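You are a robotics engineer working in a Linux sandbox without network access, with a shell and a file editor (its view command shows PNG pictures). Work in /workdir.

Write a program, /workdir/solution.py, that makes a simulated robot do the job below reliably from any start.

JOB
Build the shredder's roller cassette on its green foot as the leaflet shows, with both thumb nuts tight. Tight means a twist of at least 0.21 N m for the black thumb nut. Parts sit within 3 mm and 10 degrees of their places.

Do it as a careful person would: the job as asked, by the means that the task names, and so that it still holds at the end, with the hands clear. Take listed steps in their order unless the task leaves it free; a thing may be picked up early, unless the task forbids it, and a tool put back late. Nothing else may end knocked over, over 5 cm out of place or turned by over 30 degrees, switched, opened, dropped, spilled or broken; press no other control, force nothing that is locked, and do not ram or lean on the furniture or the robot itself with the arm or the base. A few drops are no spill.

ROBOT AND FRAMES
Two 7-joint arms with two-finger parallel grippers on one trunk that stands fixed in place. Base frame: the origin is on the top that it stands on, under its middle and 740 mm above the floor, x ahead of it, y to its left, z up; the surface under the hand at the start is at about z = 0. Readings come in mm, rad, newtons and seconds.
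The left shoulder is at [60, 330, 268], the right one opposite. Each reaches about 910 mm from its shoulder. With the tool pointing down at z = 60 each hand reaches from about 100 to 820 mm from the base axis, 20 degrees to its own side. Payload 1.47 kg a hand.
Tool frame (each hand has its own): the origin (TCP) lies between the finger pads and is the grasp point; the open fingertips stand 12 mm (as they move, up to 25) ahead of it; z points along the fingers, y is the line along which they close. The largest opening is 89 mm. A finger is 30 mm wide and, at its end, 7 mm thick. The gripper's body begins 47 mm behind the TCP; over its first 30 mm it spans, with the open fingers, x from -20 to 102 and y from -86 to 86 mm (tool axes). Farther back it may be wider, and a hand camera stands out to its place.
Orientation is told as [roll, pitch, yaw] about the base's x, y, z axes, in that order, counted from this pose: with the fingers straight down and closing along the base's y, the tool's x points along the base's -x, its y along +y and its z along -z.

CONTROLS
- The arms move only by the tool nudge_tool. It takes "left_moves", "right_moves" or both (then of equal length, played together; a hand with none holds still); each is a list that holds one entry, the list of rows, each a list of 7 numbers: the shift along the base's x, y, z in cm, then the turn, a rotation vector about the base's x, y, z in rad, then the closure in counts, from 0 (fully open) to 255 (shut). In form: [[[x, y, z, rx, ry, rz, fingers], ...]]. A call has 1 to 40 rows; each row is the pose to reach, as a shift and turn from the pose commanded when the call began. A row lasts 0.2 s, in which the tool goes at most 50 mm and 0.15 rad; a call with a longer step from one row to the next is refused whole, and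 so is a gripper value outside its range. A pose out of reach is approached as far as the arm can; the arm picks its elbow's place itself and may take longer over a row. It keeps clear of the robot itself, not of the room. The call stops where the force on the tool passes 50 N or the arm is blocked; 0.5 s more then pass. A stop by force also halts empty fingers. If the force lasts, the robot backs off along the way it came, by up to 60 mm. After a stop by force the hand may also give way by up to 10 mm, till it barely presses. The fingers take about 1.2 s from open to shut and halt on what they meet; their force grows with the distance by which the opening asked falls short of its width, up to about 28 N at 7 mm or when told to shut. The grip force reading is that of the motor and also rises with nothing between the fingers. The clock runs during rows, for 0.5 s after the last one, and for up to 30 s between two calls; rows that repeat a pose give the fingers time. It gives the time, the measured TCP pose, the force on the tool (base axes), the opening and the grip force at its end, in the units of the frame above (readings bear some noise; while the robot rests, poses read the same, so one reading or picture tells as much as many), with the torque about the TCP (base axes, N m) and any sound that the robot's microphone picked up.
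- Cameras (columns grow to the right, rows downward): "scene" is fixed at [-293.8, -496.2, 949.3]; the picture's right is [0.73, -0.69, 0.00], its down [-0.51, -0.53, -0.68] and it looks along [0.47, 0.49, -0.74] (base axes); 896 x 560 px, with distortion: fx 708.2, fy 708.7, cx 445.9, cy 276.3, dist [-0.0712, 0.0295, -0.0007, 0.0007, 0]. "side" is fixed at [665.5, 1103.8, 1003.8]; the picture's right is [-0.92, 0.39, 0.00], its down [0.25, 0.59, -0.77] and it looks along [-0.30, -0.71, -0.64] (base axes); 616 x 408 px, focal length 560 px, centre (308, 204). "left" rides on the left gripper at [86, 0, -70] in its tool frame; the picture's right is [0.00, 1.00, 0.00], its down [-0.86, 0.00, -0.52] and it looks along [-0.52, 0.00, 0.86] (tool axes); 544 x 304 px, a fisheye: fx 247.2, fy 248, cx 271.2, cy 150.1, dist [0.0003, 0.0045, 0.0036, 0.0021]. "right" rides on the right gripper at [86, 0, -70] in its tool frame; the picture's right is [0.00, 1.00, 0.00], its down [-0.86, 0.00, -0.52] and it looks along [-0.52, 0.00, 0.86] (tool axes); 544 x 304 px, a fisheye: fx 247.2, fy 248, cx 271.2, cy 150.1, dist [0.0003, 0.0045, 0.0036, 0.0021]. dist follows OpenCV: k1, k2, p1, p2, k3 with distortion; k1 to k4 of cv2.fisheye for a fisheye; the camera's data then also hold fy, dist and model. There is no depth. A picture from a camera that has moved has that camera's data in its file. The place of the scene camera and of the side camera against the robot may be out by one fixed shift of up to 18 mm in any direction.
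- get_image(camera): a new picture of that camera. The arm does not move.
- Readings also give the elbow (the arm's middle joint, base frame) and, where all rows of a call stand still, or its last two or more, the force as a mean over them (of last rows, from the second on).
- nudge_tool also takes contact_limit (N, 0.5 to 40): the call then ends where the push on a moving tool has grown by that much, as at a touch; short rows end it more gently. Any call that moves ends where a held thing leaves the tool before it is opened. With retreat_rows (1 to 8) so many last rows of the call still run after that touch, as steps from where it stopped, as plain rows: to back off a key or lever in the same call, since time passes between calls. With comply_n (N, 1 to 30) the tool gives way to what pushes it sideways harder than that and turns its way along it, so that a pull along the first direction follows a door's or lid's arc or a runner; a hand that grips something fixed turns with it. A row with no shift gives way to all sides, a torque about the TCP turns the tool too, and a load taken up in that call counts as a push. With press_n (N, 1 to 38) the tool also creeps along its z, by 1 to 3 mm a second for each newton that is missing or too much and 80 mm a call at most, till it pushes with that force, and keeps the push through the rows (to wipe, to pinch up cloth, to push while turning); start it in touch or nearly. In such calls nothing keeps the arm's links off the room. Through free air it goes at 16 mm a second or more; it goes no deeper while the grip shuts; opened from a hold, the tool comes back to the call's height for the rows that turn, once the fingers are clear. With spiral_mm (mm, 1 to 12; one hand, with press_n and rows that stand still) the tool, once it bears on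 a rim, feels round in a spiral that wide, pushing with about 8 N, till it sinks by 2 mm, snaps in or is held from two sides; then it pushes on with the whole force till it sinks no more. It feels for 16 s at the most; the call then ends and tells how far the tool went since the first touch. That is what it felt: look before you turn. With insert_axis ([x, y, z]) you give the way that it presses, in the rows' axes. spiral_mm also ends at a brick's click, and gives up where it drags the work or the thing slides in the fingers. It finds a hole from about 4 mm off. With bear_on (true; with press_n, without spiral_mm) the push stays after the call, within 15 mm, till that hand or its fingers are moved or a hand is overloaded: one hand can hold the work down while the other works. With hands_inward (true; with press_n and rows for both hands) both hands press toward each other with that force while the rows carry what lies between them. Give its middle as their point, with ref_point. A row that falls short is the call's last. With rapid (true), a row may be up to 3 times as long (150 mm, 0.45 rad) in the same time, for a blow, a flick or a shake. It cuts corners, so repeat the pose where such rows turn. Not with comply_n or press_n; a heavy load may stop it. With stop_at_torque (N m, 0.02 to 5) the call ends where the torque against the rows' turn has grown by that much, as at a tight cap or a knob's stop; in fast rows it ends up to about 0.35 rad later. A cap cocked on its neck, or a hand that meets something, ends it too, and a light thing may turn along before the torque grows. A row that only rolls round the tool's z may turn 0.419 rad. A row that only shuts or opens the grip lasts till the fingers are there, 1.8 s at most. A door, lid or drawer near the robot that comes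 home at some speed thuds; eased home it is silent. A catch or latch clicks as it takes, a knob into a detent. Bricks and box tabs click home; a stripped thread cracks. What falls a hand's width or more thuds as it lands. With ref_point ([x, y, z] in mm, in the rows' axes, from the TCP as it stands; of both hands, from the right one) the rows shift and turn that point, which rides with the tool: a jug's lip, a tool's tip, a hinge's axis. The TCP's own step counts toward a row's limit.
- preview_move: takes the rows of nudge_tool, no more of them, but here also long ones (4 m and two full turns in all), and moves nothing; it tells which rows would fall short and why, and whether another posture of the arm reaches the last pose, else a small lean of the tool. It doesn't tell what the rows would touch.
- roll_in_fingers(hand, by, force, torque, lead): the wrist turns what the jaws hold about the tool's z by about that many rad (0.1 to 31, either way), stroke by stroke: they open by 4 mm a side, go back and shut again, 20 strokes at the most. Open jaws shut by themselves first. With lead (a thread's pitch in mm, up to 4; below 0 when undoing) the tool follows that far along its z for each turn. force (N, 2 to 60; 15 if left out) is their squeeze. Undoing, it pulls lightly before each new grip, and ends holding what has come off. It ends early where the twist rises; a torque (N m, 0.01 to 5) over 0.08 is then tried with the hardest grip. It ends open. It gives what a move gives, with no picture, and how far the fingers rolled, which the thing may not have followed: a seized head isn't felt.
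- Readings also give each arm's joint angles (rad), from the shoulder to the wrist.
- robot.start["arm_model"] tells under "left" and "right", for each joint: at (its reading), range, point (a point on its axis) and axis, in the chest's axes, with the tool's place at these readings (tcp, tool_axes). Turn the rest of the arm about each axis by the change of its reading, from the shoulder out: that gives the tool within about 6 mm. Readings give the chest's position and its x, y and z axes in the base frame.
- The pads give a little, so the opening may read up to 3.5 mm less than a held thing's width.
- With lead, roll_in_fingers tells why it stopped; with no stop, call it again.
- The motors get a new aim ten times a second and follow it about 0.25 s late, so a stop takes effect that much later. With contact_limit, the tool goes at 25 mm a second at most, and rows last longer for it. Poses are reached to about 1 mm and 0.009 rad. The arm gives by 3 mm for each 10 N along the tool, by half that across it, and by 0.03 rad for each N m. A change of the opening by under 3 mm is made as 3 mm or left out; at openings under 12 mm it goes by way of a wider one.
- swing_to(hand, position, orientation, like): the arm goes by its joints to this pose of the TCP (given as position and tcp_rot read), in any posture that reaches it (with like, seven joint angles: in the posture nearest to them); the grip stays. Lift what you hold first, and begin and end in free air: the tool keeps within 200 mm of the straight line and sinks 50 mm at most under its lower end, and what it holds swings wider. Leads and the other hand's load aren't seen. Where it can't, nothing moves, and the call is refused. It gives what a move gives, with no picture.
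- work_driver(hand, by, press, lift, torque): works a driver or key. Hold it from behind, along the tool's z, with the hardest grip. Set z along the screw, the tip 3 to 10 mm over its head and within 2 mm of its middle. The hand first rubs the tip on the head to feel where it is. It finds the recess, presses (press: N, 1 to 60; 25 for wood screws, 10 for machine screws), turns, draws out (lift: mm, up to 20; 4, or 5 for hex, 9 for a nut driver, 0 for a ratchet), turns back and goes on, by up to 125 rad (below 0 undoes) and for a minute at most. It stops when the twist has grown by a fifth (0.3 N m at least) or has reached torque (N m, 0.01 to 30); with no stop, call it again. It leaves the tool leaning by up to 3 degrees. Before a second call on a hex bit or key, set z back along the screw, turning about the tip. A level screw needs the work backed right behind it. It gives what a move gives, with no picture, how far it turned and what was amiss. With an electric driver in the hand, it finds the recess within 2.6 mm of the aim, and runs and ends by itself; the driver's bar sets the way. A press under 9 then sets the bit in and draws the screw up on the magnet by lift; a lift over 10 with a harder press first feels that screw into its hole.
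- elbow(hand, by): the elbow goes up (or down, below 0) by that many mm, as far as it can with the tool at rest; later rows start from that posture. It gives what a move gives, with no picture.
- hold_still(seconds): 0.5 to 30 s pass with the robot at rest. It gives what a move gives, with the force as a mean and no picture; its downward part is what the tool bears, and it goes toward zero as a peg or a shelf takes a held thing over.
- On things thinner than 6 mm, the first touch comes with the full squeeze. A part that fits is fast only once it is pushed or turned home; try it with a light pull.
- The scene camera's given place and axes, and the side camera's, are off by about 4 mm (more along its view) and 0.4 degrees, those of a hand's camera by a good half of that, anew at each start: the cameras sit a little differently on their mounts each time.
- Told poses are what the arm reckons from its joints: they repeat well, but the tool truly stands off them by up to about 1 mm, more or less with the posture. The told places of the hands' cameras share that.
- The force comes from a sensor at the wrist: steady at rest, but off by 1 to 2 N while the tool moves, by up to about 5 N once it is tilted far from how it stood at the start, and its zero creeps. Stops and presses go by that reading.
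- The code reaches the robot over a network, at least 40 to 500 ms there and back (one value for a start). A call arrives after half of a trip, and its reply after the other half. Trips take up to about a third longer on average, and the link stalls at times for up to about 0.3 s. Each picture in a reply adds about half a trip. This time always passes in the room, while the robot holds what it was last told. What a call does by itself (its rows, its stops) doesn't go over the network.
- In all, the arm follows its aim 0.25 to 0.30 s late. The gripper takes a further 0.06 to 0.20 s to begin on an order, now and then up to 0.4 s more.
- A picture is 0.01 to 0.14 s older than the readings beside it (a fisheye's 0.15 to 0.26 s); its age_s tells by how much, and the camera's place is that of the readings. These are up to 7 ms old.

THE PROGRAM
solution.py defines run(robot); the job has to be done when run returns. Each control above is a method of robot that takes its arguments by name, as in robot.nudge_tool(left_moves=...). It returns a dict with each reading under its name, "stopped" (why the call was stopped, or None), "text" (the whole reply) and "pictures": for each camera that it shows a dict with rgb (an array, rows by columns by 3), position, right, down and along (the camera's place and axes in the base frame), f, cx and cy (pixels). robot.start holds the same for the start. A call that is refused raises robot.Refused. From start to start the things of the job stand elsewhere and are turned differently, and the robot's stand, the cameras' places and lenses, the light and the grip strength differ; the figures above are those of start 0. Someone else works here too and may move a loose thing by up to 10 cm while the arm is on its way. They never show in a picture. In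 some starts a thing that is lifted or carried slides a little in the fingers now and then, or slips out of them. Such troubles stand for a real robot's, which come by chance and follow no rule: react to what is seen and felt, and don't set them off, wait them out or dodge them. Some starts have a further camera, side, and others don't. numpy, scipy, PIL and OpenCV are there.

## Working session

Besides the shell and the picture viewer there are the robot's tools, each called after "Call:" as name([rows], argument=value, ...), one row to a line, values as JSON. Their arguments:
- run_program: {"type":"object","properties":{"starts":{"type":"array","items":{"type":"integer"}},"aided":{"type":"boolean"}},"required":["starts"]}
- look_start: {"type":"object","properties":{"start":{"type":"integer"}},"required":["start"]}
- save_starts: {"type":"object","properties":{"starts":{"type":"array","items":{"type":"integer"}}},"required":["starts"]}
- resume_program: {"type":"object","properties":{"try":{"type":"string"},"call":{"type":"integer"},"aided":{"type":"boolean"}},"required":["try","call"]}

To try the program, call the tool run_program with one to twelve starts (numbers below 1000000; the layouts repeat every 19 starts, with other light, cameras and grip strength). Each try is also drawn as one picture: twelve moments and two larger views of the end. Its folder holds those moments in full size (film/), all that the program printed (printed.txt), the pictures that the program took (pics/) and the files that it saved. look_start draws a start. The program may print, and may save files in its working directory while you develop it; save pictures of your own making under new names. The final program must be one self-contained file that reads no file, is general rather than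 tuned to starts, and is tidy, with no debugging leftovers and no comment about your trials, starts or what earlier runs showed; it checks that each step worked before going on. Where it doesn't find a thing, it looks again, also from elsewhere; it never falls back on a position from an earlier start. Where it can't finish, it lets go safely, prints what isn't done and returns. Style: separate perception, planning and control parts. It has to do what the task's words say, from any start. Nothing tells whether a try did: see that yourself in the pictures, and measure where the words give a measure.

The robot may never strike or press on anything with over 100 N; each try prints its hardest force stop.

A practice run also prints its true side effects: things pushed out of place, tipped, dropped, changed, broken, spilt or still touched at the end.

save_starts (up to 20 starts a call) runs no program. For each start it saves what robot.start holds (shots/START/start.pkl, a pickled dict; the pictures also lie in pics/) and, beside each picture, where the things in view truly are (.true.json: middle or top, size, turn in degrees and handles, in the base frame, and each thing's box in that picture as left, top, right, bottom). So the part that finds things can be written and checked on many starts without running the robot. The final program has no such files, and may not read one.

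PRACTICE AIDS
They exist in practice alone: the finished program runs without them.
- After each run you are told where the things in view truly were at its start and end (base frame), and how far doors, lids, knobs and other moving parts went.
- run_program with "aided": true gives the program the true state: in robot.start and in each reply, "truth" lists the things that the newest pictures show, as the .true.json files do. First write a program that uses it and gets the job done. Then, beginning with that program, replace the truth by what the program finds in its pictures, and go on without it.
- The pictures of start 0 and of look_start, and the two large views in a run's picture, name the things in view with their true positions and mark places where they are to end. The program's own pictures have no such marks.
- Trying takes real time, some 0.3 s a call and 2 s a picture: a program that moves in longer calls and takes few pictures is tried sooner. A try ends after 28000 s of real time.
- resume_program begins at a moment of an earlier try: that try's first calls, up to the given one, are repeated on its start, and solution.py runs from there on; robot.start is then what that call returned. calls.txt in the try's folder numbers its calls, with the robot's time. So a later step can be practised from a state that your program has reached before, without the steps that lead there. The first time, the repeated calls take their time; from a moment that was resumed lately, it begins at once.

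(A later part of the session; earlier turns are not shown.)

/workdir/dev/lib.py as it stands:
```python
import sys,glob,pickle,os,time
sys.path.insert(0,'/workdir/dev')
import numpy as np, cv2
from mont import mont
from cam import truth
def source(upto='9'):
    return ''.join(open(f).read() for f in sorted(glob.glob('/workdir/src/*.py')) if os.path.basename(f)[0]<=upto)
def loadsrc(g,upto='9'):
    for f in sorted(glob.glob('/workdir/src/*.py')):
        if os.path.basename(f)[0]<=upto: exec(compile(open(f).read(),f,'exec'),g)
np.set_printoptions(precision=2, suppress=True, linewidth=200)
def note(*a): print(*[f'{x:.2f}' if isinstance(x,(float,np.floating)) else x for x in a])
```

```bash
cd /workdir && cat src/6_job.py
```

```text
# ================================================================== THE JOB

class Job:
    """Looks over the bench, then brings one part after the other to its seat."""

    def __init__(self, robot):
        self.link = Link(robot)
        self.arms = [Arm(self.link, side) for side in BASES]
        self.active = self.arms[0]
        self.bench = Bench()
        scene = Picture(robot.start["pictures"]["scene"])
        scene.sort_colours(scene.wood_tone())
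        self.bench.note_wood(scene, doubt=30)
        for arm in self.arms:
            self.bench.note_wood(arm.picture(robot.start["pictures"][arm.side]))

    # ---------------------------------------------------------------- getting about

    def other(self, arm):
        return self.arms[arm is self.arms[0]]

    def can_go(self, arm, way):
        return keeps_apart(way, self.other(arm)) and arm.can_follow(way)

    def go(self, arm, goal):
        way = route(Room(self.bench), arm, goal)
        if not keeps_apart(way, self.other(arm)):
            raise Mishap(f"the other arm is in the way of the {arm.side} hand")
        arm.travel(way)

    def try_going(self, arm, goal):
        """Goes to a pose high above the bench unless that is out of reach or near a wall; tells which."""
        room = Room(self.bench)
        way = route(room, arm, goal)
        high = way[way[:, 2] > goal.z - 15]
        if room.clearance(high[len(high) // 3:], arm.shape) < 30 or not self.can_go(arm, way):
            return False
        arm.travel(way)
        return True

    def carry(self, arm, ways):
        """Follows the first of these ways that the arm can."""
        for way in ways:
            if self.can_go(arm, way):
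                note("  carry", len(way), way[len(way) // 3, 2])  #D
                return arm.travel(way)
        raise Mishap(f"there is no way for the {arm.load.kind.name}")

    def park(self, arm):
        """Moves a hand as far to its own side as the room allows."""
        for bearing, radius in product(deg(np.arange(55, -45, -12)), (380, 290)):
            arm.parked = arm.parked or self.try_going(arm, arm.lookout(arm.sign * bearing, radius, 400, 0.1))
        note("  parked", arm.side, arm.parked, np.array(arm.pose[:2]))  #D

    def hand_over_to(self, arm):
        if not self.other(arm).parked:
            self.active = self.other(arm)
            self.park(self.active)
        self.active = arm

    # ---------------------------------------------------------------- looking

    def look(self, arm):
        picture = arm.look()
        self.bench.note_wood(picture)
        self.bench.note_parts(picture)
        return picture

    def survey(self, arm, radius):
        """Pictures of the bench from around this arm's base, outward first and then inward."""
        for bearing, tilt in [*product((-20, 15, 50), [0.65]), *product((50, 15, -20, -55), [0.1]), (-55, 0.65)]:
            self.hand_over_to(arm)
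            if self.try_going(arm, arm.lookout(arm.sign * deg(bearing), radius, 345, tilt)):
                yield self.look(arm)

    def look_around(self, arm, spot):
        """Looks down on a spot from both sides of it."""
        bearing, radius = polar(arm.base, spot)
        for side in (-0.15, 0.15):
            for z, nearer in product((230, 345), (0, 70, 140)):
                if self.try_going(arm, arm.lookout(bearing + side, np.clip(radius, 290, 560) - nearer, z, 0.2)):
                    self.look(arm)
                    break

    def gauge(self, arm):
        """Measures the foot, and this hand's camera against it, with the wrist at several yaws."""
        foot, pictures = self.bench.foot, []
        for twist in (200, 130, 60, 270):
            self.go(arm, Pose(*foot[:2], CARRY_Z + 10, polar(arm.base, foot)[0] + arm.sign * deg(twist), 0))
            pictures.append(arm.look())
        arm.foot, arm.mount, agreement = calibrate(pictures, foot)
        note("gauge", arm.side, arm.foot[:2], np.degrees(arm.foot[3]), arm.mount, agreement)  #D
        if agreement < 0.5:
            raise Mishap("the foot could not be measured")
        self.bench.note_foot(arm.foot)
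        for picture in pictures:
            self.bench.note_wood(picture.remounted(arm.mount))
            self.bench.note_parts(picture.remounted(arm.mount))

    def get_to_know(self):
        feet = []
        for arm in self.arms:
            for radius in (400, 320, 480):
                feet += [foot for foot in map(find_foot, self.survey(arm, radius)) if foot is not None]
                if feet:
                    break
            else:
                raise Mishap("the foot was not found")
            if self.bench.foot is None:
                self.bench.note_foot(min(feet, key=lambda foot: sum(apart(foot, other) for other in feet)))
            self.gauge(arm)
        note("KNOWN", [(p.kind.name, *p.place[:2].round().astype(int).tolist(), p.sightings) for p in self.bench.loose])  #D

    def search_for(self, kind):
        """Looks over the bench again, each time from other places, until such a part shows."""
        for radius in (380, 290, 490):
            for arm in (self.active, self.other(self.active)):
                if any(self.bench.sure_of(kind) for _ in self.survey(arm, radius)):
                    return
        raise Mishap(f"no {kind.name} was found")

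    # ---------------------------------------------------------------- taking a part

    def choose(self, kind):
        """A part of this kind and a grasp for it that its arm can really get to."""
        if not self.bench.sure_of(kind):
            self.search_for(kind)
        options = []
        for part in self.bench.sure_of(kind):
            room = Room(self.bench, without=part)
            options += [(grasp.cost + 1.5 * (arm is not self.active), part, grasp)
                        for arm in self.arms for grasp in grasps(room, arm, part)[:12]]
        options.sort(key=lambda option: option[0])
        options.sort(key=lambda option, best=options[:1]: option[2].arm is not best[0][2].arm)
        for _, part, grasp in options:
            self.hand_over_to(grasp.arm)
            if self.can_go(grasp.arm, [*route(Room(self.bench), grasp.arm, backed(grasp.pose, HOVER)), grasp.pose]):
                return part, grasp
            note("  unreachable", grasp.arm.side, np.array(grasp.pose))  #D
        raise Mishap(f"no {kind.name} can be reached")

    def close_in(self, part, grasp):
        """Goes above a part and measures it there; gives the part and the grasp as they are now."""
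        arm, kind = grasp.arm, part.kind
        arm.opening = grasp.opening
        for _ in range(3):
            self.go(arm, backed(grasp.pose, HOVER))
            picture = self.look(arm)
            seen = [near for near in self.bench.loose if near.kind is kind and apart(near.place, part.place) < 25]
            place = fit_on_bench(picture, kind, seen[0].place)[0] if seen else None
            if place is None:
                self.bench.loose = [other for other in self.bench.loose if other not in seen]
                raise Mishap(f"the {kind.name} is no longer where it was")
            part, aimed = seen[0], grasp.pose
            part.place = place
            options = grasps(Room(self.bench, without=part), arm, part)
            if not options:
                raise Mishap(f"there is no room around the {kind.name}")
            grasp = min(options, key=lambda option: option.cost + 3 * abs(option.pose.yaw - aimed.yaw)
                        + 10 * abs(option.pose.tilt - aimed.tilt))
            note("  closer", place, np.array(grasp.pose), grasp.opening, grasp.cost)  #D
            if apart(grasp.pose, aimed) < 12 and abs(grasp.pose.yaw - aimed.yaw) < 0.4:
                return part, grasp
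        raise Mishap(f"the {kind.name} could not be measured")

    def grip(self, grasp, kind, place):
        """Comes down on a part and grips it."""
        arm = grasp.arm
        arm.opening = grasp.opening
        arm.travel(line(arm.pose, backed(grasp.pose, 35)))
        arm.settle(backed(grasp.pose, 35))
        if arm.feel_to(grasp.pose) and arm.pose.z > grasp.pose.z + 2.5:
            raise Mishap(f"the fingers met something on their way down to the {kind.name}")
        arm.fingers(kind.width - 10)
        note("  grip", arm.read("opening"), arm.read("gripper_force"), np.subtract(arm.pose, grasp.pose))  #D
        if not arm.holds(kind):
            raise Mishap(f"the fingers missed the {kind.name}")
        arm.load = Load(kind, arm.pose, place)
        arm.load.aside = 0

    def set_down(self, arm):
        """Puts the load on a free stretch of the bench."""
        self.carry(arm, ways_to_bench(Room(self.bench), arm))
        arm.feel_to(arm.pose._replace(z=-arm.load.rise - 3), 4)
        self.bench.loose.append(Part(arm.load.kind, arm.load.place(arm.pose) * (1, 1, 0, 1, 0, 0), 300, 2))
        arm.let_go(12)

    def take(self, kind):
        """Gets a part of this kind squarely into a hand, by way of a free spot if it lies awkwardly."""
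        for _ in range(3):
            part, grasp = self.close_in(*self.choose(kind))
            self.grip(grasp, kind, part.place)
            self.bench.loose.remove(part)
            if grasp.square:
                return grasp.arm
            self.set_down(grasp.arm)
        raise Mishap(f"the {kind.name} could not be taken squarely")

    # ---------------------------------------------------------------- seating a part

    def measure_load(self, arm):
        """Measures where the load sits in the fingers; gives the height of its underside."""
        kind, pose = arm.load.kind, arm.pose
        place = fit_in_hand(arm.look(), kind, arm.load.place(pose), pose.yaw) if arm.holds(kind) else None
        if place is None:
            raise Mishap(f"the {kind.name} is no longer in the hand as it was")
        arm.load = Load(kind, pose, place)
        return place[2]

    def thread_on(self, arm, seat):
        """Carries the load to its pins and threads it on."""
        top = POST_TOP if seat.kind.length or seat.kind is NUT else SHAFT_TOP
        self.carry(arm, ways_to_pins(Room(self.bench), arm, pose_over(arm, seat, POST_TOP + 12)))
        for _ in range(3):
            self.measure_load(arm)
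            arm.settle(pose_over(arm, seat, POST_TOP + 5))
            if not arm.feel_to(pose_over(arm, seat, top - 9), TOUCH / 2, slow_at=[top - arm.load.rise]):
                return
            note("  at top", arm.underside)  #D
            if arm.underside > top - 5:
                arm.feel_for_hole()
            if arm.underside < top - 16 or arm.underside < top - 4 and self.measure_load(arm) < top - 4:
                return
            arm.travel(line(arm.pose, pose_over(arm, seat, POST_TOP + 12)))
        raise Mishap(f"the {seat.kind.name} does not go onto its pins")

    def lead_down(self, arm, seat):
        """Takes the load down its pins as far as the hand can go. The cover would jam if let go early."""
        goal = arm.pose._replace(z=max(seat.z + 1 - arm.load.rise, LOWEST_OVER_PINS))
        if arm.pose.z > goal.z and arm.feel_to(goal, slow_at=[HEXAGON_TOP - arm.load.rise]) and seat.kind is COVER:
            arm.feel_for_hole()
        note("  lowered", arm.underside, np.subtract(arm.pose, goal))  #D

    def height_at(self, arm, seat):
        """Looks how far above this seat a part hangs; None if there is none on its pins."""
        place = seat_place(arm.foot, seat)
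        view = Pose(*place[:2], CARRY_Z + 10, arm.seat_yaw, 0)
        if apart(arm.pose, view) < 30 and abs(arm.pose.yaw - view.yaw) < 0.6:
            arm.travel(line(arm.pose, arm.pose._replace(z=view.z)))
        else:
            self.go(arm, view)
        return height_on_pins(self.look(arm), seat.kind, place)

    def grip_on_pins(self, arm, seat, height):
        place = seat_place(arm.foot, seat) + height * Z
        pose = grasp_pose(seat.kind, place, arm.seat_yaw)
        if pose.z < LOWEST_OVER_PINS:
            raise Mishap(f"the {seat.kind.name} hangs above its seat, too far down for the fingers")
        self.grip(Grasp(arm, pose, round(seat.kind.width + 12), True, 0), seat.kind, place)

    def work_down(self, arm, seat):
        """Lets the load down; while it hangs above its seat, grips it anew, turns it a little and goes on."""
        for turn in deg([7, -14, 21, -28, 35, -42, 50, -25]):
            if arm.load:
                self.lead_down(arm, seat)
                arm.let_go(8)
            height = self.height_at(arm, seat)
            if height is None:
                raise Mishap(f"the {seat.kind.name} is not on its pins")
            if height < SEATED:
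                return
            note("HANGS", height)  #D
            self.grip_on_pins(arm, seat, height)
            if seat.kind.hexagon:
                arm.twist(turn, 0.05)
            else:
                arm.feel_for_hole()
        raise Mishap(f"the {seat.kind.name} does not go down to its seat")

    def wind_back(self, arm, seat, angle):
        """Lets go of the nut, turns the wrist to this angle before the middle of its range and grips again."""
        stud = seat_place(arm.foot, seat)
        arm.let_go(10)
        goal = Pose(*stud[:2], max(arm.pose.z, seat.z + 4 + fingertip(NUT.width)), arm.middle_yaw(stud) + angle, 0)
        arm.travel(line(arm.pose, goal, turn_step=0.38))
        arm.settle(goal)
        unloaded = arm.read("torque")[2]
        arm.fingers(0)
        if not arm.holds(NUT):
            raise Mishap("the thumb nut left its stud")
        return unloaded

    def screw_down(self, arm, seat):
        """Runs the held nut down its stud, stroke by stroke, until it meets the end plate."""
        arm.fingers(0)
        for _ in range(16):
            home = arm.twist(arm.pose.yaw - arm.middle_yaw(arm.pose) + STROKE / 2, 0.2, press_n=3, stop_at_torque=0.1)
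            note("  stroke", home, arm.pose.z)  #D
            if home:
                return
            self.wind_back(arm, seat, STROKE / 2)
        raise Mishap("the thumb nut does not run down")

    def tighten(self, arm, seat):
        """Turns the nut on in small steps and reads the twist that it bears at rest after each."""
        most = 0
        for _ in range(3):
            unloaded = self.wind_back(arm, seat, 1)
            seen = []  #D
            for _ in range(24):
                arm.twist(0.045, 0.045)
                most = max(most, arm.read("torque")[2] - unloaded)
                seen.append(arm.read("torque")[2] - unloaded)  #D
                if most > TIGHT + 0.09:
                    break
            note("  twist", unloaded, np.array(seen), arm.read("gripper_force"))  #D
            if most > TIGHT + 0.04:
                break
        arm.let_go(10)
        height = self.height_at(arm, seat)
        if most < TIGHT + 0.01 or height is None or height > SEATED:
            raise Mishap("the thumb nut is not tight on the end plate")
        print(f"A thumb nut is tightened to {most:.2f} N m.")

    # ---------------------------------------------------------------- the whole

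    def come_clear(self, arm):
        """Lifts the hand clear. What it holds stays on the pins if it is on them, or else goes on the bench."""
        if arm.load and arm.holds(arm.load.kind):
            if not self.bench.is_taken(np.array(arm.pose)):
                self.set_down(arm)
            elif arm.underside > SHAFT_TOP - 2:
                arm.travel(line(arm.pose, raised(arm.pose, POST_TOP + 14 - arm.load.rise)))
                self.set_down(arm)
        arm.let_go(10)
        arm.travel(line(arm.pose, raised(arm.pose, CARRY_Z)))

    def take_stock(self, arm, seat):
        """After a mishap: looks at where it happened, and tells how high a part hangs above the seat, if any."""
        spot = arm.pose
        self.come_clear(arm)
        self.look_around(arm, spot)
        return self.height_at(arm, seat)

    def fill(self, seat):
        """Brings a part to this seat, again and again if need be, until it is seen to sit there."""
        for attempt in range(8):
            note("STEP", seat.kind.name, seat.y, seat.z, self.link.reading["time"])  #D
            try:
                height = self.take_stock(self.active, seat) if attempt else None
                if height is None:
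                    self.thread_on(self.take(seat.kind), seat)
                elif seat.kind is NUT:
                    self.grip_on_pins(self.active, seat, height)
                if seat.kind is NUT:
                    self.screw_down(self.active, seat)
                    self.tighten(self.active, seat)
                else:
                    self.work_down(self.active, seat)
                self.bench.built.append(Part(seat.kind, seat_place(self.active.foot, seat)))
                return
            except Mishap as mishap:
                print(f"Trying again, as {mishap}.")
        raise Mishap(f"the {seat.kind.name} could not be seated")

    def build(self):
        self.get_to_know()
        for seat in leaflet():
            self.fill(seat)

    def stand_down(self):
        """Leaves both hands empty and clear of the work."""
        for step in (self.come_clear, self.park):
            try:
                step(self.active)
            except Mishap as mishap:
                print(f"The {self.active.side} hand may not be clear, as {mishap}.")


def run(robot):
    job = Job(robot)
    try:
        job.build()
        print("The cassette is built and both thumb nuts are tight.")
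    except Mishap as mishap:
        missing = [seat.kind.name for seat in leaflet()[len(job.bench.built):]]
        print(f"Not done, as {mishap}. Still to be fitted: {', '.join(missing)}.")
    job.stand_down()
```

```bash
cd /workdir && cat dev/harness.py dev/build.py dev/lg.sh dev/show.py dev/dbg.py && python3 dev/build.py && python3 -c "import solution"
```

```text
# ------------------------------------------------------------------ development only
import pickle, time as _time, traceback
np.set_printoptions(precision=2, suppress=True, linewidth=200)
_LOG = []
def note(*a):
    _LOG.append(' '.join(f'{x:.2f}' if isinstance(x, (float, np.floating)) else str(x) for x in a))
    with open('log.txt', 'a') as f: f.write(_LOG[-1] + '\n')
class _Spy:
    def __init__(s, r):
        s.r = r; s.start = r.start; s.Refused = r.Refused; s.last = r.start; s.shots = []; s.n = 0; s.calls = []
    def __getattr__(s, name):
        def call(**k):
            s.n += 1
            out = getattr(s.r, name)(**k)
            if name == 'get_image':
                c = k['camera']
                s.shots.append(dict(side=c, pic=out['pictures'][c], reading={a: b for a, b in s.last.items() if a.startswith(c + '_') or a == 'time'}, truth=out.get('truth')))
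                note('    pic', len(s.shots) - 1, c, 'call', s.n)
                if out.get('truth') and c + '_position' in s.last:
                    p = np.array(s.last[c + '_position'])
                    near = sorted((t for t in out['truth'] if np.hypot(*(p[:2] - t['centre'][:2])) < 16), key=lambda t: -t['centre'][2])[:1]
                    for t in near: note('    truth', t['name'], t['centre'], t['yaw'], t['tilt'], 'tcp', p)
            elif name == 'preview_move':
                if 'would fall short' in out['text']: note('    preview', out['text'][:260].replace('\n', ' '))
            else:
                s.last = out
                s.calls.append({a: b for a, b in out.items() if a not in ('pictures', 'truth', 'text')})
                if out['stopped']: note('    stop', s.n, out['stopped'])
                for l in out['text'].split('\n'):
                    if 'sound' in l or 'heard' in l: note('    sound', s.n, l[:100])
            return out
        return call
_run = run
def run(robot):
    spy = _Spy(robot); t0 = _time.time(); c0 = _time.process_time()
    global print
    _print = print
    def print(*a): _print(*a); note('PRINT', *a)
    try: _run(spy)
    except Exception: print(traceback.format_exc()[-1200:])
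    finally:
        print('sim %.0f s, real %.0f s, cpu %.0f s, %d calls, %d pics' % (spy.last['time'], _time.time() - t0, _time.process_time() - c0, spy.n, len(spy.shots)))
        pickle.dump(dict(shots=spy.shots, start=robot.start, calls=spy.calls), open('shots.pkl', 'wb'))
import sys,glob,re
s=''.join(open(f).read() for f in sorted(glob.glob('/workdir/src/*.py')))
if 'final' in sys.argv: s=''.join(l for l in s.splitlines(True) if not l.rstrip().endswith('#D'))
else:
    for f in sys.argv[1:]: s+='\n'+open(f).read()
    s+=open('/workdir/dev/harness.py').read()
compile(s,'s','exec'); open('/workdir/solution.py','w').write(s); print(s.count('\n'),'lines')
#!/bin/bash
# compact log: lg.sh RUN [width] [drop-regex]
grep -vE "${3:-zzzz}" /workdir/runs/$1*/log.txt | sed -e 's/; the commanded pose.*//' -e 's/stopped in //' -e 's/the force on the tool changed by as much as was asked/touch/' -e 's/ (\(left\|right\) hand)//' -e 's/ call [0-9]*//' -e 's/  */ /g' -e 's/ribbed steel //;s/cream //' -e 's/-\?0\. /0 /g;s/\[ /[/g;s/ \]/]/g' | tr '\n' '|' | sed -e 's/|STEP/\nSTEP/g' -e 's/| pic \([0-9]*\) [a-z]*/|#\1/g' | cut -c1-${2:-1500}
from lib import *
run=glob.glob(f'/workdir/runs/{sys.argv[1]}*')[0]; d=pickle.load(open(run+'/shots.pkl','rb'))
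idx=[]
for a in sys.argv[4:]:
    idx+=list(range(int(a.split('-')[0]),int(a.split('-')[-1])+1))
ims=[]
for i in idx:
    if i>=len(d['shots']): continue
    im=np.array(d['shots'][i]['pic']['rgb'])[:,112:432].copy() if sys.argv[2][0]=='c' else np.array(d['shots'][i]['pic']['rgb']).copy()
    cv2.putText(im,str(i),(30,16),0,.5,(255,255,0),1); ims.append(im)
mont(ims,'/workdir/tmp/a.png',int(sys.argv[2].lstrip('c')),float(sys.argv[3]))
from lib import *
import re
loadsrc(globals(),'9')
class Run:
    def __init__(s,name):
        s.dir=glob.glob(f'/workdir/runs/{name}*')[0]; s.d=pickle.load(open(s.dir+'/shots.pkl','rb')); s.log=open(s.dir+'/log.txt').read().split('\n')
        class R: pass
        r=R(); r.start=s.d['start']; s.job=Job(r); s.arms={a.side:a for a in s.job.arms}
        for l in s.log:
            if l.startswith('gauge'):
                v=list(map(float,re.findall(r'-?\d+\.?\d*',l))); a=s.arms[l.split()[1]]; a.foot=np.array([v[0],v[1],0,deg(v[2]),0,0]); a.mount=np.array(v[3:9])
    def pic(s,i):
        sh=s.d['shots'][i]; a=s.arms[sh['side']]; a.link.reading=sh['reading']; return a,a.picture(sh['pic']),sh
def overlay(p,sets,centre,half=75,z=4,cols=((255,0,0),(0,255,255),(255,255,0))):
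    c=np.clip(np.round(centre).astype(int),half,[544-half,304-half]); im=cv2.resize(np.clip(p.smooth,0,255).astype(np.uint8)[c[1]-half:c[1]+half,c[0]-half:c[0]+half],None,fx=z,fy=z,interpolation=cv2.INTER_CUBIC)
    for P,col in zip(sets,cols):
        for q in P-c+half: cv2.circle(im,(int(((q[0]+.5)*z-.5)*16),int(((q[1]+.5)*z-.5)*16)),18,col,-1,cv2.LINE_AA,4)
    return im
def model_px(p,kind,place): return p.project(put(visible(partial(part_edges,kind),p,place),place)[0])
1485 lines
```

Call:
run_program(starts=[1,3,4,5,6,7,8,15], aided=true)

```text
start 1: the program ran to its end; ended at 1019 s after 566 calls; force stops 0; side effects: none; picture: runs/025_start1/film.png
truly, at the start (base frame, mm): cream gear middle [376.0, 214.0, 6.0], turned 78.0 degrees; cream gear middle [242.0, 281.0, 6.0], turned -6.0 degrees; black gear cover middle [361.0, -234.0, 4.0], turned 51.0 degrees; ribbed steel ring middle [339.0, 303.0, 6.0], turned 16.0 degrees; blue spacer middle [508.0, -23.0, 6.0], turned 115.0 degrees; ribbed steel ring middle [415.0, 55.0, 6.0], turned -178.0 degrees; blue spacer middle [287.0, -94.0, 6.0], turned 172.0 degrees; ribbed steel ring middle [266.0, 394.0, 6.0], turned -53.0 degrees; blue spacer middle [384.0, -73.0, 6.0], turned -112.0 degrees; ribbed steel ring middle [214.0, 158.0, 6.0], turned 73.0 degrees; blue spacer middle [495.0, -206.0, 6.0], turned -100.0 degrees; ribbed steel ring middle [428.0, 306.0, 6.0], turned 82.0 degrees; blue spacer middle [229.0, -161.0, 6.0], turned -25.0 degrees; green end plate middle [304.0, -457.0, 5.0], turned 105.0 degrees; bronze bush middle [447.0, 469.0, 9.0], turned 170.0 degrees; bronze bush middle [232.0, 64.0, 9.0], turned -48.0 degrees
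truly, at the end (base frame, mm): cream gear middle [330.0, 72.0, 24.0], turned 90.0 degrees; cream gear middle [330.0, 28.0, 24.0], turned -22.0 degrees; black gear cover middle [330.0, 50.0, 35.0], turned 90.0 degrees; ribbed steel ring middle [330.0, 28.0, 56.0], turned -20.0 degrees; blue spacer middle [330.0, 28.0, 89.0], turned 78.0 degrees; ribbed steel ring middle [330.0, 72.0, 45.0], turned -90.0 degrees; blue spacer middle [331.0, 72.0, 56.0], turned -159.0 degrees; ribbed steel ring middle [330.0, 72.0, 89.0], turned -90.0 degrees; blue spacer middle [330.0, 28.0, 67.0], turned -158.0 degrees; ribbed steel ring middle [330.0, 28.0, 78.0], turned 101.0 degrees; blue spacer middle [330.0, 72.0, 78.0], turned -101.0 degrees; ribbed steel ring middle [330.0, 72.0, 67.0], turned 90.0 degrees; blue spacer middle [330.0, 28.0, 45.0], turned -27.0 degrees; green end plate middle [330.0, 50.0, 101.0], turned 90.0 degrees; bronze bush middle [330.0, 72.0, 106.0], turned 139.0 degrees; bronze bush middle [330.0, 28.0, 106.0], turned 13.0 degrees
A thumb nut is tightened to 0.26 N m.
A thumb nut is tightened to 0.28 N m.
The cassette is built and both thumb nuts are tight.
sim 1019 s, real 1066 s, cpu 84 s, 566 calls, 83 pics

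start 3: the program ran to its end; ended at 350 s after 211 calls; force stops 0; side effects: none; picture: runs/025_start3/film.png
truly, at the start (base frame, mm): cream gear middle [241.0, 199.0, 6.0], turned -145.0 degrees; cream gear middle [296.0, 406.0, 6.0], turned 98.0 degrees; black gear cover middle [359.0, -282.0, 4.0], turned -101.0 degrees; ribbed steel ring middle [286.0, 486.0, 6.0], turned -93.0 degrees; blue spacer middle [102.0, -208.0, 6.0], turned 49.0 degrees; ribbed steel ring middle [418.0, 227.0, 6.0], turned 43.0 degrees; blue spacer middle [162.0, -107.0, 6.0], turned 89.0 degrees; ribbed steel ring middle [99.0, 193.0, 6.0], turned -136.0 degrees; blue spacer middle [391.0, -133.0, 6.0], turned 28.0 degrees; ribbed steel ring middle [448.0, 396.0, 6.0], turned -78.0 degrees; blue spacer middle [163.0, 42.0, 6.0], turned -80.0 degrees; ribbed steel ring middle [607.0, 295.0, 6.0], turned -102.0 degrees; blue spacer middle [425.0, -18.0, 6.0], turned -156.0 degrees; green end plate middle [511.0, -323.0, 5.0], turned -96.0 degrees; bronze bush middle [192.0, 303.0, 9.0], turned 106.0 degrees; bronze bush middle [478.0, 19.0, 9.0], turned -37.0 degrees
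truly, at the end (base frame, mm): cream gear middle [330.0, 28.0, 24.0], turned -140.0 degrees; cream gear middle [330.0, 72.0, 24.0], turned 91.0 degrees; black gear cover middle [330.0, 50.0, 42.0], turned -90.0 degrees; ribbed steel ring middle [286.0, 486.0, 6.0], turned -93.0 degrees; blue spacer middle [102.0, -208.0, 6.0], turned 49.0 degrees; ribbed steel ring middle [418.0, 227.0, 6.0], turned 43.0 degrees; blue spacer middle [162.0, -107.0, 6.0], turned 89.0 degrees; ribbed steel ring middle [99.0, 193.0, 6.0], turned -136.0 degrees; blue spacer middle [391.0, -133.0, 6.0], turned 28.0 degrees; ribbed steel ring middle [448.0, 396.0, 6.0], turned -78.0 degrees; blue spacer middle [163.0, 42.0, 6.0], turned -80.0 degrees; ribbed steel ring middle [607.0, 295.0, 6.0], turned -102.0 degrees; blue spacer middle [425.0, -18.0, 6.0], turned -156.0 degrees; green end plate middle [511.0, -323.0, 5.0], turned -96.0 degrees; bronze bush middle [192.0, 303.0, 9.0], turned 106.0 degrees; bronze bush middle [478.0, 19.0, 9.0], turned -37.0 degrees
Trying again, as the gear cover hangs above its seat, too far down for the fingers.
Trying again, as the gear cover hangs above its seat, too far down for the fingers.
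Trying again, as the gear cover hangs above its seat, too far down for the fingers.
Trying again, as the gear cover hangs above its seat, too far down for the fingers.
Trying again, as the gear cover hangs above its seat, too far down for the fingers.
Trying again, as the gear cover hangs above its seat, too far down for the fingers.
Trying again, as the gear cover hangs above its seat, too far down for the fingers.
Trying again, as the gear cover hangs above its seat, too far down for the fingers.
Not done, as the gear cover could not be seated. Still to be fitted: gear cover, ring, spacer, ring, spacer, ring, spacer, ring, spacer, ring, spacer, end plate, bush, bush, thumb nut, thumb nut.
sim 350 s, real 410 s, cpu 68 s, 211 calls, 61 pics

start 4: the program ran to its end; ended at 1257 s after 584 calls; force stops 0; side effects: none; picture: runs/025_start4/film.png
truly, at the start (base frame, mm): cream gear middle [239.0, 254.0, 6.0], turned 128.0 degrees; cream gear middle [146.0, 211.0, 6.0], turned -18.0 degrees; black gear cover middle [193.0, -205.0, 4.0], turned -40.0 degrees; ribbed steel ring middle [167.0, 348.0, 6.0], turned -150.0 degrees; blue spacer middle [213.0, -400.0, 6.0], turned 78.0 degrees; ribbed steel ring middle [363.0, 214.0, 6.0], turned 33.0 degrees; blue spacer middle [477.0, 78.0, 6.0], turned 20.0 degrees; ribbed steel ring middle [224.0, 442.0, 6.0], turned -21.0 degrees; blue spacer middle [461.0, -121.0, 6.0], turned 178.0 degrees; ribbed steel ring middle [490.0, 375.0, 6.0], turned -95.0 degrees; blue spacer middle [213.0, -55.0, 6.0], turned 1.0 degrees; ribbed steel ring middle [481.0, 235.0, 6.0], turned -19.0 degrees; blue spacer middle [450.0, -255.0, 6.0], turned 43.0 degrees; green end plate middle [613.0, -162.0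, 5.0], turned 127.0 degrees; bronze bush middle [423.0, 46.0, 9.0], turned -90.0 degrees; bronze bush middle [237.0, 69.0, 9.0], turned 101.0 degrees
truly, at the end (base frame, mm): cream gear middle [330.0, 72.0, 24.0], turned 149.0 degrees; cream gear middle [330.0, 28.0, 24.0], turned 39.0 degrees; black gear cover middle [330.0, 50.0, 35.0], turned -90.0 degrees; ribbed steel ring middle [330.0, 72.0, 89.0], turned -150.0 degrees; blue spacer middle [330.0, 28.0, 89.0], turned 104.0 degrees; ribbed steel ring middle [330.0, 72.0, 45.0], turned 30.0 degrees; blue spacer middle [330.0, 72.0, 78.0], turned 81.0 degrees; ribbed steel ring middle [330.0, 72.0, 67.0], turned -91.0 degrees; blue spacer middle [330.0, 72.0, 56.0], turned 179.0 degrees; ribbed steel ring middle [330.0, 28.0, 56.0], turned 160.0 degrees; blue spacer middle [330.0, 29.0, 67.0], turned 0.0 degrees; ribbed steel ring middle [330.0, 28.0, 78.0], turned 40.0 degrees; green end plate middle [330.0, 50.0, 101.0], turned 90.0 degrees; bronze bush middle [330.0, 72.0, 106.0], turned 0.0 degrees; bronze bush middle [330.0, 28.0, 106.0], turned 41.0 degrees; black thumb nut middle [330.0, -25.0, 115.0], turned 151.0 degrees
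Trying again, as the fingers missed the spacer.
Trying again, as the right hand did not get where it was sent (stopped in row 6 (right hand): the held thing left the tool; the commanded pose is now the measured one).
A thumb nut is tightened to 0.34 N m.
A thumb nut is tightened to 0.26 N m.
The cassette is built and both thumb nuts are tight.
sim 1257 s, real 1177 s, cpu 95 s, 584 calls, 93 pics

start 5: the program ran to its end; ended at 712 s after 354 calls; force stops 0; side effects: none; picture: runs/025_start5/film.png
truly, at the start (base frame, mm): cream gear middle [434.0, 398.0, 6.0], turned 132.0 degrees; cream gear middle [244.0, 457.0, 6.0], turned -157.0 degrees; black gear cover middle [171.0, -43.0, 4.0], turned 6.0 degrees; ribbed steel ring middle [556.0, 412.0, 6.0], turned 172.0 degrees; blue spacer middle [479.0, -68.0, 6.0], turned 16.0 degrees; ribbed steel ring middle [392.0, -110.0, 6.0], turned -102.0 degrees; blue spacer middle [116.0, -257.0, 6.0], turned 13.0 degrees; ribbed steel ring middle [254.0, 326.0, 6.0], turned 60.0 degrees; blue spacer middle [507.0, 5.0, 6.0], turned -171.0 degrees; ribbed steel ring middle [153.0, 152.0, 6.0], turned 119.0 degrees; blue spacer middle [434.0, -221.0, 6.0], turned 122.0 degrees; ribbed steel ring middle [366.0, 235.0, 6.0], turned 134.0 degrees; blue spacer middle [378.0, -357.0, 6.0], turned -155.0 degrees; green end plate middle [551.0, -286.0, 5.0], turned 107.0 degrees; bronze bush middle [224.0, 35.0, 9.0], turned -76.0 degrees; bronze bush middle [411.0, 77.0, 9.0], turned 169.0 degrees
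truly, at the end (base frame, mm): cream gear middle [330.0, 72.0, 24.0], turned 90.0 degrees; cream gear middle [330.0, 28.0, 24.0], turned 160.0 degrees; black gear cover middle [330.0, 50.0, 35.0], turned 90.0 degrees; ribbed steel ring middle [330.0, 72.0, 67.0], turned 89.0 degrees; blue spacer middle [330.0, 72.0, 56.0], turned 54.0 degrees; ribbed steel ring middle [330.0, 72.0, 45.0], turned -89.0 degrees; blue spacer middle [116.0, -257.0, 6.0], turned 13.0 degrees; ribbed steel ring middle [254.0, 326.0, 6.0], turned 60.0 degrees; blue spacer middle [507.0, 5.0, 6.0], turned -171.0 degrees; ribbed steel ring middle [153.0, 152.0, 6.0], turned 119.0 degrees; blue spacer middle [330.0, 28.0, 67.0], turned 121.0 degrees; ribbed steel ring middle [330.0, 28.0, 56.0], turned 100.0 degrees; blue spacer middle [331.0, 28.0, 45.0], turned -142.0 degrees; green end plate middle [551.0, -286.0, 5.0], turned 107.0 degrees; bronze bush middle [224.0, 35.0, 9.0], turned -76.0 degrees; bronze bush middle [411.0, 77.0, 9.0], turned 169.0 degrees
Trying again, as the fingers missed the ring.
Trying again, as the fingers missed the ring.
Trying again, as the fingers missed the ring.
Trying again, as the fingers missed the ring.
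Trying again, as the fingers missed the ring.
Trying again, as the fingers missed the ring.
Trying again, as the fingers missed the ring.
Trying again, as the fingers missed the ring.
Trying again, as the ring is not on its pins.
Not done, as the ring could not be seated. Still to be fitted: ring, spacer, ring, spacer, end plate, bush, bush, thumb nut, thumb nut.
sim 712 s, real 664 s, cpu 91 s, 354 calls, 84 pics

start 6: the program ran to its end; ended at 1146 s after 575 calls; force stops 0; side effects: none; picture: runs/025_start6/film.png
truly, at the start (base frame, mm): cream gear middle [475.0, 154.0, 6.0], turned -90.0 degrees; cream gear middle [275.0, 199.0, 6.0], turned 132.0 degrees; black gear cover middle [234.0, -235.0, 4.0], turned 51.0 degrees; ribbed steel ring middle [186.0, 308.0, 6.0], turned -166.0 degrees; blue spacer middle [565.0, -234.0, 6.0], turned -116.0 degrees; ribbed steel ring middle [158.0, 27.0, 6.0], turned -97.0 degrees; blue spacer middle [435.0, -14.0, 6.0], turned 9.0 degrees; ribbed steel ring middle [370.0, 220.0, 6.0], turned -85.0 degrees; blue spacer middle [506.0, -60.0, 6.0], turned 18.0 degrees; ribbed steel ring middle [568.0, 410.0, 6.0], turned 112.0 degrees; blue spacer middle [239.0, -19.0, 6.0], turned -4.0 degrees; ribbed steel ring middle [389.0, 373.0, 6.0], turned 66.0 degrees; blue spacer middle [562.0, -302.0, 6.0], turned 146.0 degrees; green end plate middle [429.0, -159.0, 5.0], turned -98.0 degrees; bronze bush middle [302.0, 372.0, 9.0], turned 130.0 degrees; bronze bush middle [179.0, 432.0, 9.0], turned 111.0 degrees
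truly, at the end (base frame, mm): cream gear middle [330.0, 28.0, 24.0], turned -79.0 degrees; cream gear middle [330.0, 72.0, 24.0], turned 150.0 degrees; black gear cover middle [330.0, 50.0, 35.0], turned 90.0 degrees; ribbed steel ring middle [330.0, 72.0, 89.0], turned -151.0 degrees; blue spacer middle [330.0, 72.0, 78.0], turned -41.0 degrees; ribbed steel ring middle [330.0, 72.0, 45.0], turned -30.0 degrees; blue spacer middle [330.0, 72.0, 56.0], turned -3.0 degrees; ribbed steel ring middle [330.0, 28.0, 78.0], turned -78.0 degrees; blue spacer middle [330.0, 28.0, 89.0], turned 62.0 degrees; ribbed steel ring middle [330.0, 72.0, 67.0], turned 29.0 degrees; blue spacer middle [330.0, 28.0, 67.0], turned -9.0 degrees; ribbed steel ring middle [330.0, 28.0, 56.0], turned 42.0 degrees; blue spacer middle [330.0, 27.0, 45.0], turned 150.0 degrees; green end plate middle [330.0, 50.0, 101.0], turned -90.0 degrees; bronze bush middle [330.0, 72.0, 106.0], turned 116.0 degrees; bronze bush middle [330.0, 28.0, 106.0], turned 66.0 degrees
A thumb nut is tightened to 0.26 N m.
A thumb nut is tightened to 0.26 N m.
The cassette is built and both thumb nuts are tight.
sim 1146 s, real 1156 s, cpu 78 s, 575 calls, 83 pics

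start 7: the program ran to its end; ended at 392 s after 209 calls; force stops 0; side effects: none; picture: runs/025_start7/film.png
truly, at the start (base frame, mm): cream gear middle [447.0, 406.0, 6.0], turned 132.0 degrees; cream gear middle [652.0, 267.0, 6.0], turned 133.0 degrees; black gear cover middle [11.0, 174.0, 4.0], turned 141.0 degrees; ribbed steel ring middle [488.0, 582.0, 6.0], turned 61.0 degrees; blue spacer middle [56.0, -101.0, 6.0], turned -13.0 degrees; ribbed steel ring middle [312.0, 534.0, 6.0], turned -35.0 degrees; blue spacer middle [218.0, 295.0, 6.0], turned 121.0 degrees; ribbed steel ring middle [610.0, 395.0, 6.0], turned 94.0 degrees; blue spacer middle [158.0, 166.0, 6.0], turned -92.0 degrees; ribbed steel ring middle [642.0, 553.0, 6.0], turned -98.0 degrees; blue spacer middle [200.0, 119.0, 6.0], turned -63.0 degrees; ribbed steel ring middle [283.0, 351.0, 6.0], turned 160.0 degrees; blue spacer middle [131.0, -2.0, 6.0], turned 134.0 degrees; green end plate middle [240.0, -176.0, 5.0], turned -44.0 degrees; bronze bush middle [559.0, 442.0, 9.0], turned 121.0 degrees; bronze bush middle [371.0, 387.0, 9.0], turned 166.0 degrees
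truly, at the end (base frame, mm): cream gear middle [355.0, 242.0, 24.0], turned 45.0 degrees; cream gear middle [324.0, 211.0, 24.0], turned 56.0 degrees; black gear cover middle [339.0, 226.0, 42.0], turned -135.0 degrees; ribbed steel ring middle [488.0, 582.0, 6.0], turned 61.0 degrees; blue spacer middle [56.0, -101.0, 6.0], turned -13.0 degrees; ribbed steel ring middle [312.0, 534.0, 6.0], turned -35.0 degrees; blue spacer middle [218.0, 295.0, 6.0], turned 121.0 degrees; ribbed steel ring middle [610.0, 395.0, 6.0], turned 94.0 degrees; blue spacer middle [158.0, 166.0, 6.0], turned -92.0 degrees; ribbed steel ring middle [642.0, 553.0, 6.0], turned -98.0 degrees; blue spacer middle [200.0, 119.0, 6.0], turned -63.0 degrees; ribbed steel ring middle [283.0, 351.0, 6.0], turned 160.0 degrees; blue spacer middle [131.0, -2.0, 6.0], turned 134.0 degrees; green end plate middle [240.0, -176.0, 5.0], turned -44.0 degrees; bronze bush middle [559.0, 442.0, 9.0], turned 121.0 degrees; bronze bush middle [371.0, 387.0, 9.0], turned 166.0 degrees
Trying again, as the left hand did not get where it was sent (None).
Trying again, as the gear cover hangs above its seat, too far down for the fingers.
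Trying again, as the gear cover hangs above its seat, too far down for the fingers.
Trying again, as the gear cover hangs above its seat, too far down for the fingers.
Trying again, as the gear cover hangs above its seat, too far down for the fingers.
Trying again, as the gear cover hangs above its seat, too far down for the fingers.
Trying again, as the gear cover hangs above its seat, too far down for the fingers.
Trying again, as the gear cover hangs above its seat, too far down for the fingers.
Not done, as the gear cover could not be seated. Still to be fitted: gear cover, ring, spacer, ring, spacer, ring, spacer, ring, spacer, ring, spacer, end plate, bush, bush, thumb nut, thumb nut.
sim 392 s, real 444 s, cpu 63 s, 209 calls, 56 pics

start 8: the program ran to its end; ended at 1040 s after 537 calls; force stops 0; side effects: none; picture: runs/025_start8/film.png
truly, at the start (base frame, mm): cream gear middle [463.0, 191.0, 6.0], turned -17.0 degrees; cream gear middle [258.0, 331.0, 6.0], turned -110.0 degrees; black gear cover middle [313.0, -122.0, 4.0], turned -95.0 degrees; ribbed steel ring middle [127.0, 435.0, 6.0], turned -91.0 degrees; blue spacer middle [179.0, 0.0, 6.0], turned -78.0 degrees; ribbed steel ring middle [210.0, 113.0, 6.0], turned 114.0 degrees; blue spacer middle [449.0, 12.0, 6.0], turned 81.0 degrees; ribbed steel ring middle [358.0, 297.0, 6.0], turned -107.0 degrees; blue spacer middle [125.0, 21.0, 6.0], turned 21.0 degrees; ribbed steel ring middle [313.0, 438.0, 6.0], turned -107.0 degrees; blue spacer middle [523.0, -32.0, 6.0], turned 80.0 degrees; ribbed steel ring middle [467.0, 351.0, 6.0], turned 17.0 degrees; blue spacer middle [333.0, -256.0, 6.0], turned 46.0 degrees; green end plate middle [562.0, -165.0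, 5.0], turned 90.0 degrees; bronze bush middle [252.0, 205.0, 9.0], turned -148.0 degrees; bronze bush middle [516.0, 477.0, 9.0], turned 89.0 degrees
truly, at the end (base frame, mm): cream gear middle [330.0, 122.0, 24.0], turned -30.0 degrees; cream gear middle [330.0, 78.0, 24.0], turned -138.0 degrees; black gear cover middle [330.0, 100.0, 35.0], turned -90.0 degrees; ribbed steel ring middle [330.0, 122.0, 89.0], turned -149.0 degrees; blue spacer middle [330.0, 122.0, 56.0], turned -139.0 degrees; ribbed steel ring middle [330.0, 122.0, 67.0], turned 89.0 degrees; blue spacer middle [330.0, 78.0, 45.0], turned 83.0 degrees; ribbed steel ring middle [330.0, 78.0, 56.0], turned -140.0 degrees; blue spacer middle [330.0, 78.0, 89.0], turned 28.0 degrees; ribbed steel ring middle [330.0, 122.0, 45.0], turned -150.0 degrees; blue spacer middle [330.0, 122.0, 78.0], turned 140.0 degrees; ribbed steel ring middle [330.0, 78.0, 78.0], turned -20.0 degrees; blue spacer middle [330.0, 77.0, 67.0], turned 45.0 degrees; green end plate middle [330.0, 100.0, 101.0], turned 90.0 degrees; bronze bush middle [330.0, 78.0, 106.0], turned -58.0 degrees; bronze bush middle [330.0, 122.0, 106.0], turned 0.0 degrees
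A thumb nut is tightened to 0.28 N m.
A thumb nut is tightened to 0.31 N m.
The cassette is built and both thumb nuts are tight.
sim 1040 s, real 1060 s, cpu 82 s, 537 calls, 82 pics

start 15: the program ran to its end; ended at 430 s after 213 calls; force stops 0; side effects: none; picture: runs/025_start15/film.png
truly, at the start (base frame, mm): cream gear middle [278.0, -32.0, 6.0], turned 127.0 degrees; cream gear middle [222.0, 248.0, 6.0], turned 2.0 degrees; black gear cover middle [280.0, -162.0, 4.0], turned 13.0 degrees; ribbed steel ring middle [335.0, 538.0, 6.0], turned -18.0 degrees; blue spacer middle [492.0, -250.0, 6.0], turned -61.0 degrees; ribbed steel ring middle [197.0, 401.0, 6.0], turned 41.0 degrees; blue spacer middle [484.0, 70.0, 6.0], turned -6.0 degrees; ribbed steel ring middle [353.0, 395.0, 6.0], turned 113.0 degrees; blue spacer middle [216.0, 158.0, 6.0], turned -75.0 degrees; ribbed steel ring middle [471.0, 607.0, 6.0], turned -28.0 degrees; blue spacer middle [435.0, -71.0, 6.0], turned 84.0 degrees; ribbed steel ring middle [483.0, 413.0, 6.0], turned -108.0 degrees; blue spacer middle [496.0, -144.0, 6.0], turned -73.0 degrees; green end plate middle [400.0, 57.0, 5.0], turned 89.0 degrees; bronze bush middle [407.0, 304.0, 9.0], turned 96.0 degrees; bronze bush middle [417.0, 222.0, 9.0], turned 139.0 degrees
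truly, at the end (base frame, mm): cream gear middle [330.0, 172.0, 24.0], turned 89.0 degrees; cream gear middle [330.0, 128.0, 24.0], turned 41.0 degrees; black gear cover middle [330.0, 150.0, 43.0], turned 90.0 degrees; ribbed steel ring middle [335.0, 538.0, 6.0], turned -18.0 degrees; blue spacer middle [492.0, -250.0, 6.0], turned -61.0 degrees; ribbed steel ring middle [197.0, 401.0, 6.0], turned 41.0 degrees; blue spacer middle [484.0, 70.0, 6.0], turned -6.0 degrees; ribbed steel ring middle [353.0, 395.0, 6.0], turned 113.0 degrees; blue spacer middle [216.0, 158.0, 6.0], turned -75.0 degrees; ribbed steel ring middle [471.0, 607.0, 6.0], turned -28.0 degrees; blue spacer middle [435.0, -71.0, 6.0], turned 84.0 degrees; ribbed steel ring middle [483.0, 413.0, 6.0], turned -108.0 degrees; blue spacer middle [496.0, -144.0, 6.0], turned -73.0 degrees; green end plate middle [400.0, 57.0, 5.0], turned 89.0 degrees; bronze bush middle [407.0, 304.0, 9.0], turned 96.0 degrees; bronze bush middle [417.0, 222.0, 9.0], turned 139.0 degrees
Trying again, as the gear cover hangs above its seat, too far down for the fingers.
Trying again, as the gear cover hangs above its seat, too far down for the fingers.
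Trying again, as the gear cover hangs above its seat, too far down for the fingers.
Trying again, as the gear cover hangs above its seat, too far down for the fingers.
Trying again, as the gear cover hangs above its seat, too far down for the fingers.
Trying again, as the gear cover hangs above its seat, too far down for the fingers.
Trying again, as the gear cover hangs above its seat, too far down for the fingers.
Trying again, as the gear cover hangs above its seat, too far down for the fingers.
Not done, as the gear cover could not be seated. Still to be fitted: gear cover, ring, spacer, ring, spacer, ring, spacer, ring, spacer, ring, spacer, end plate, bush, bush, thumb nut, thumb nut.
sim 430 s, real 463 s, cpu 73 s, 213 calls, 61 pics
```

```bash
cd /workdir; for s in 1 3 4 5 6 7 8 15; do echo "== $s"; bash dev/lg.sh 025_start$s/ 1300 "KNOWN" | grep "STEP gear cover" | head -1; done 2>&1 | head -40
```

```text
== 1
grep: /workdir/runs/025_start1/*/log.txt: No such file or directory
== 3
grep: /workdir/runs/025_start3/*/log.txt: No such file or directory
== 4
grep: /workdir/runs/025_start4/*/log.txt: No such file or directory
== 5
grep: /workdir/runs/025_start5/*/log.txt: No such file or directory
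== 6
grep: /workdir/runs/025_start6/*/log.txt: No such file or directory
== 7
grep: /workdir/runs/025_start7/*/log.txt: No such file or directory
== 8
grep: /workdir/runs/025_start8/*/log.txt: No such file or directory
== 15
grep: /workdir/runs/025_start15/*/log.txt: No such file or directory
```

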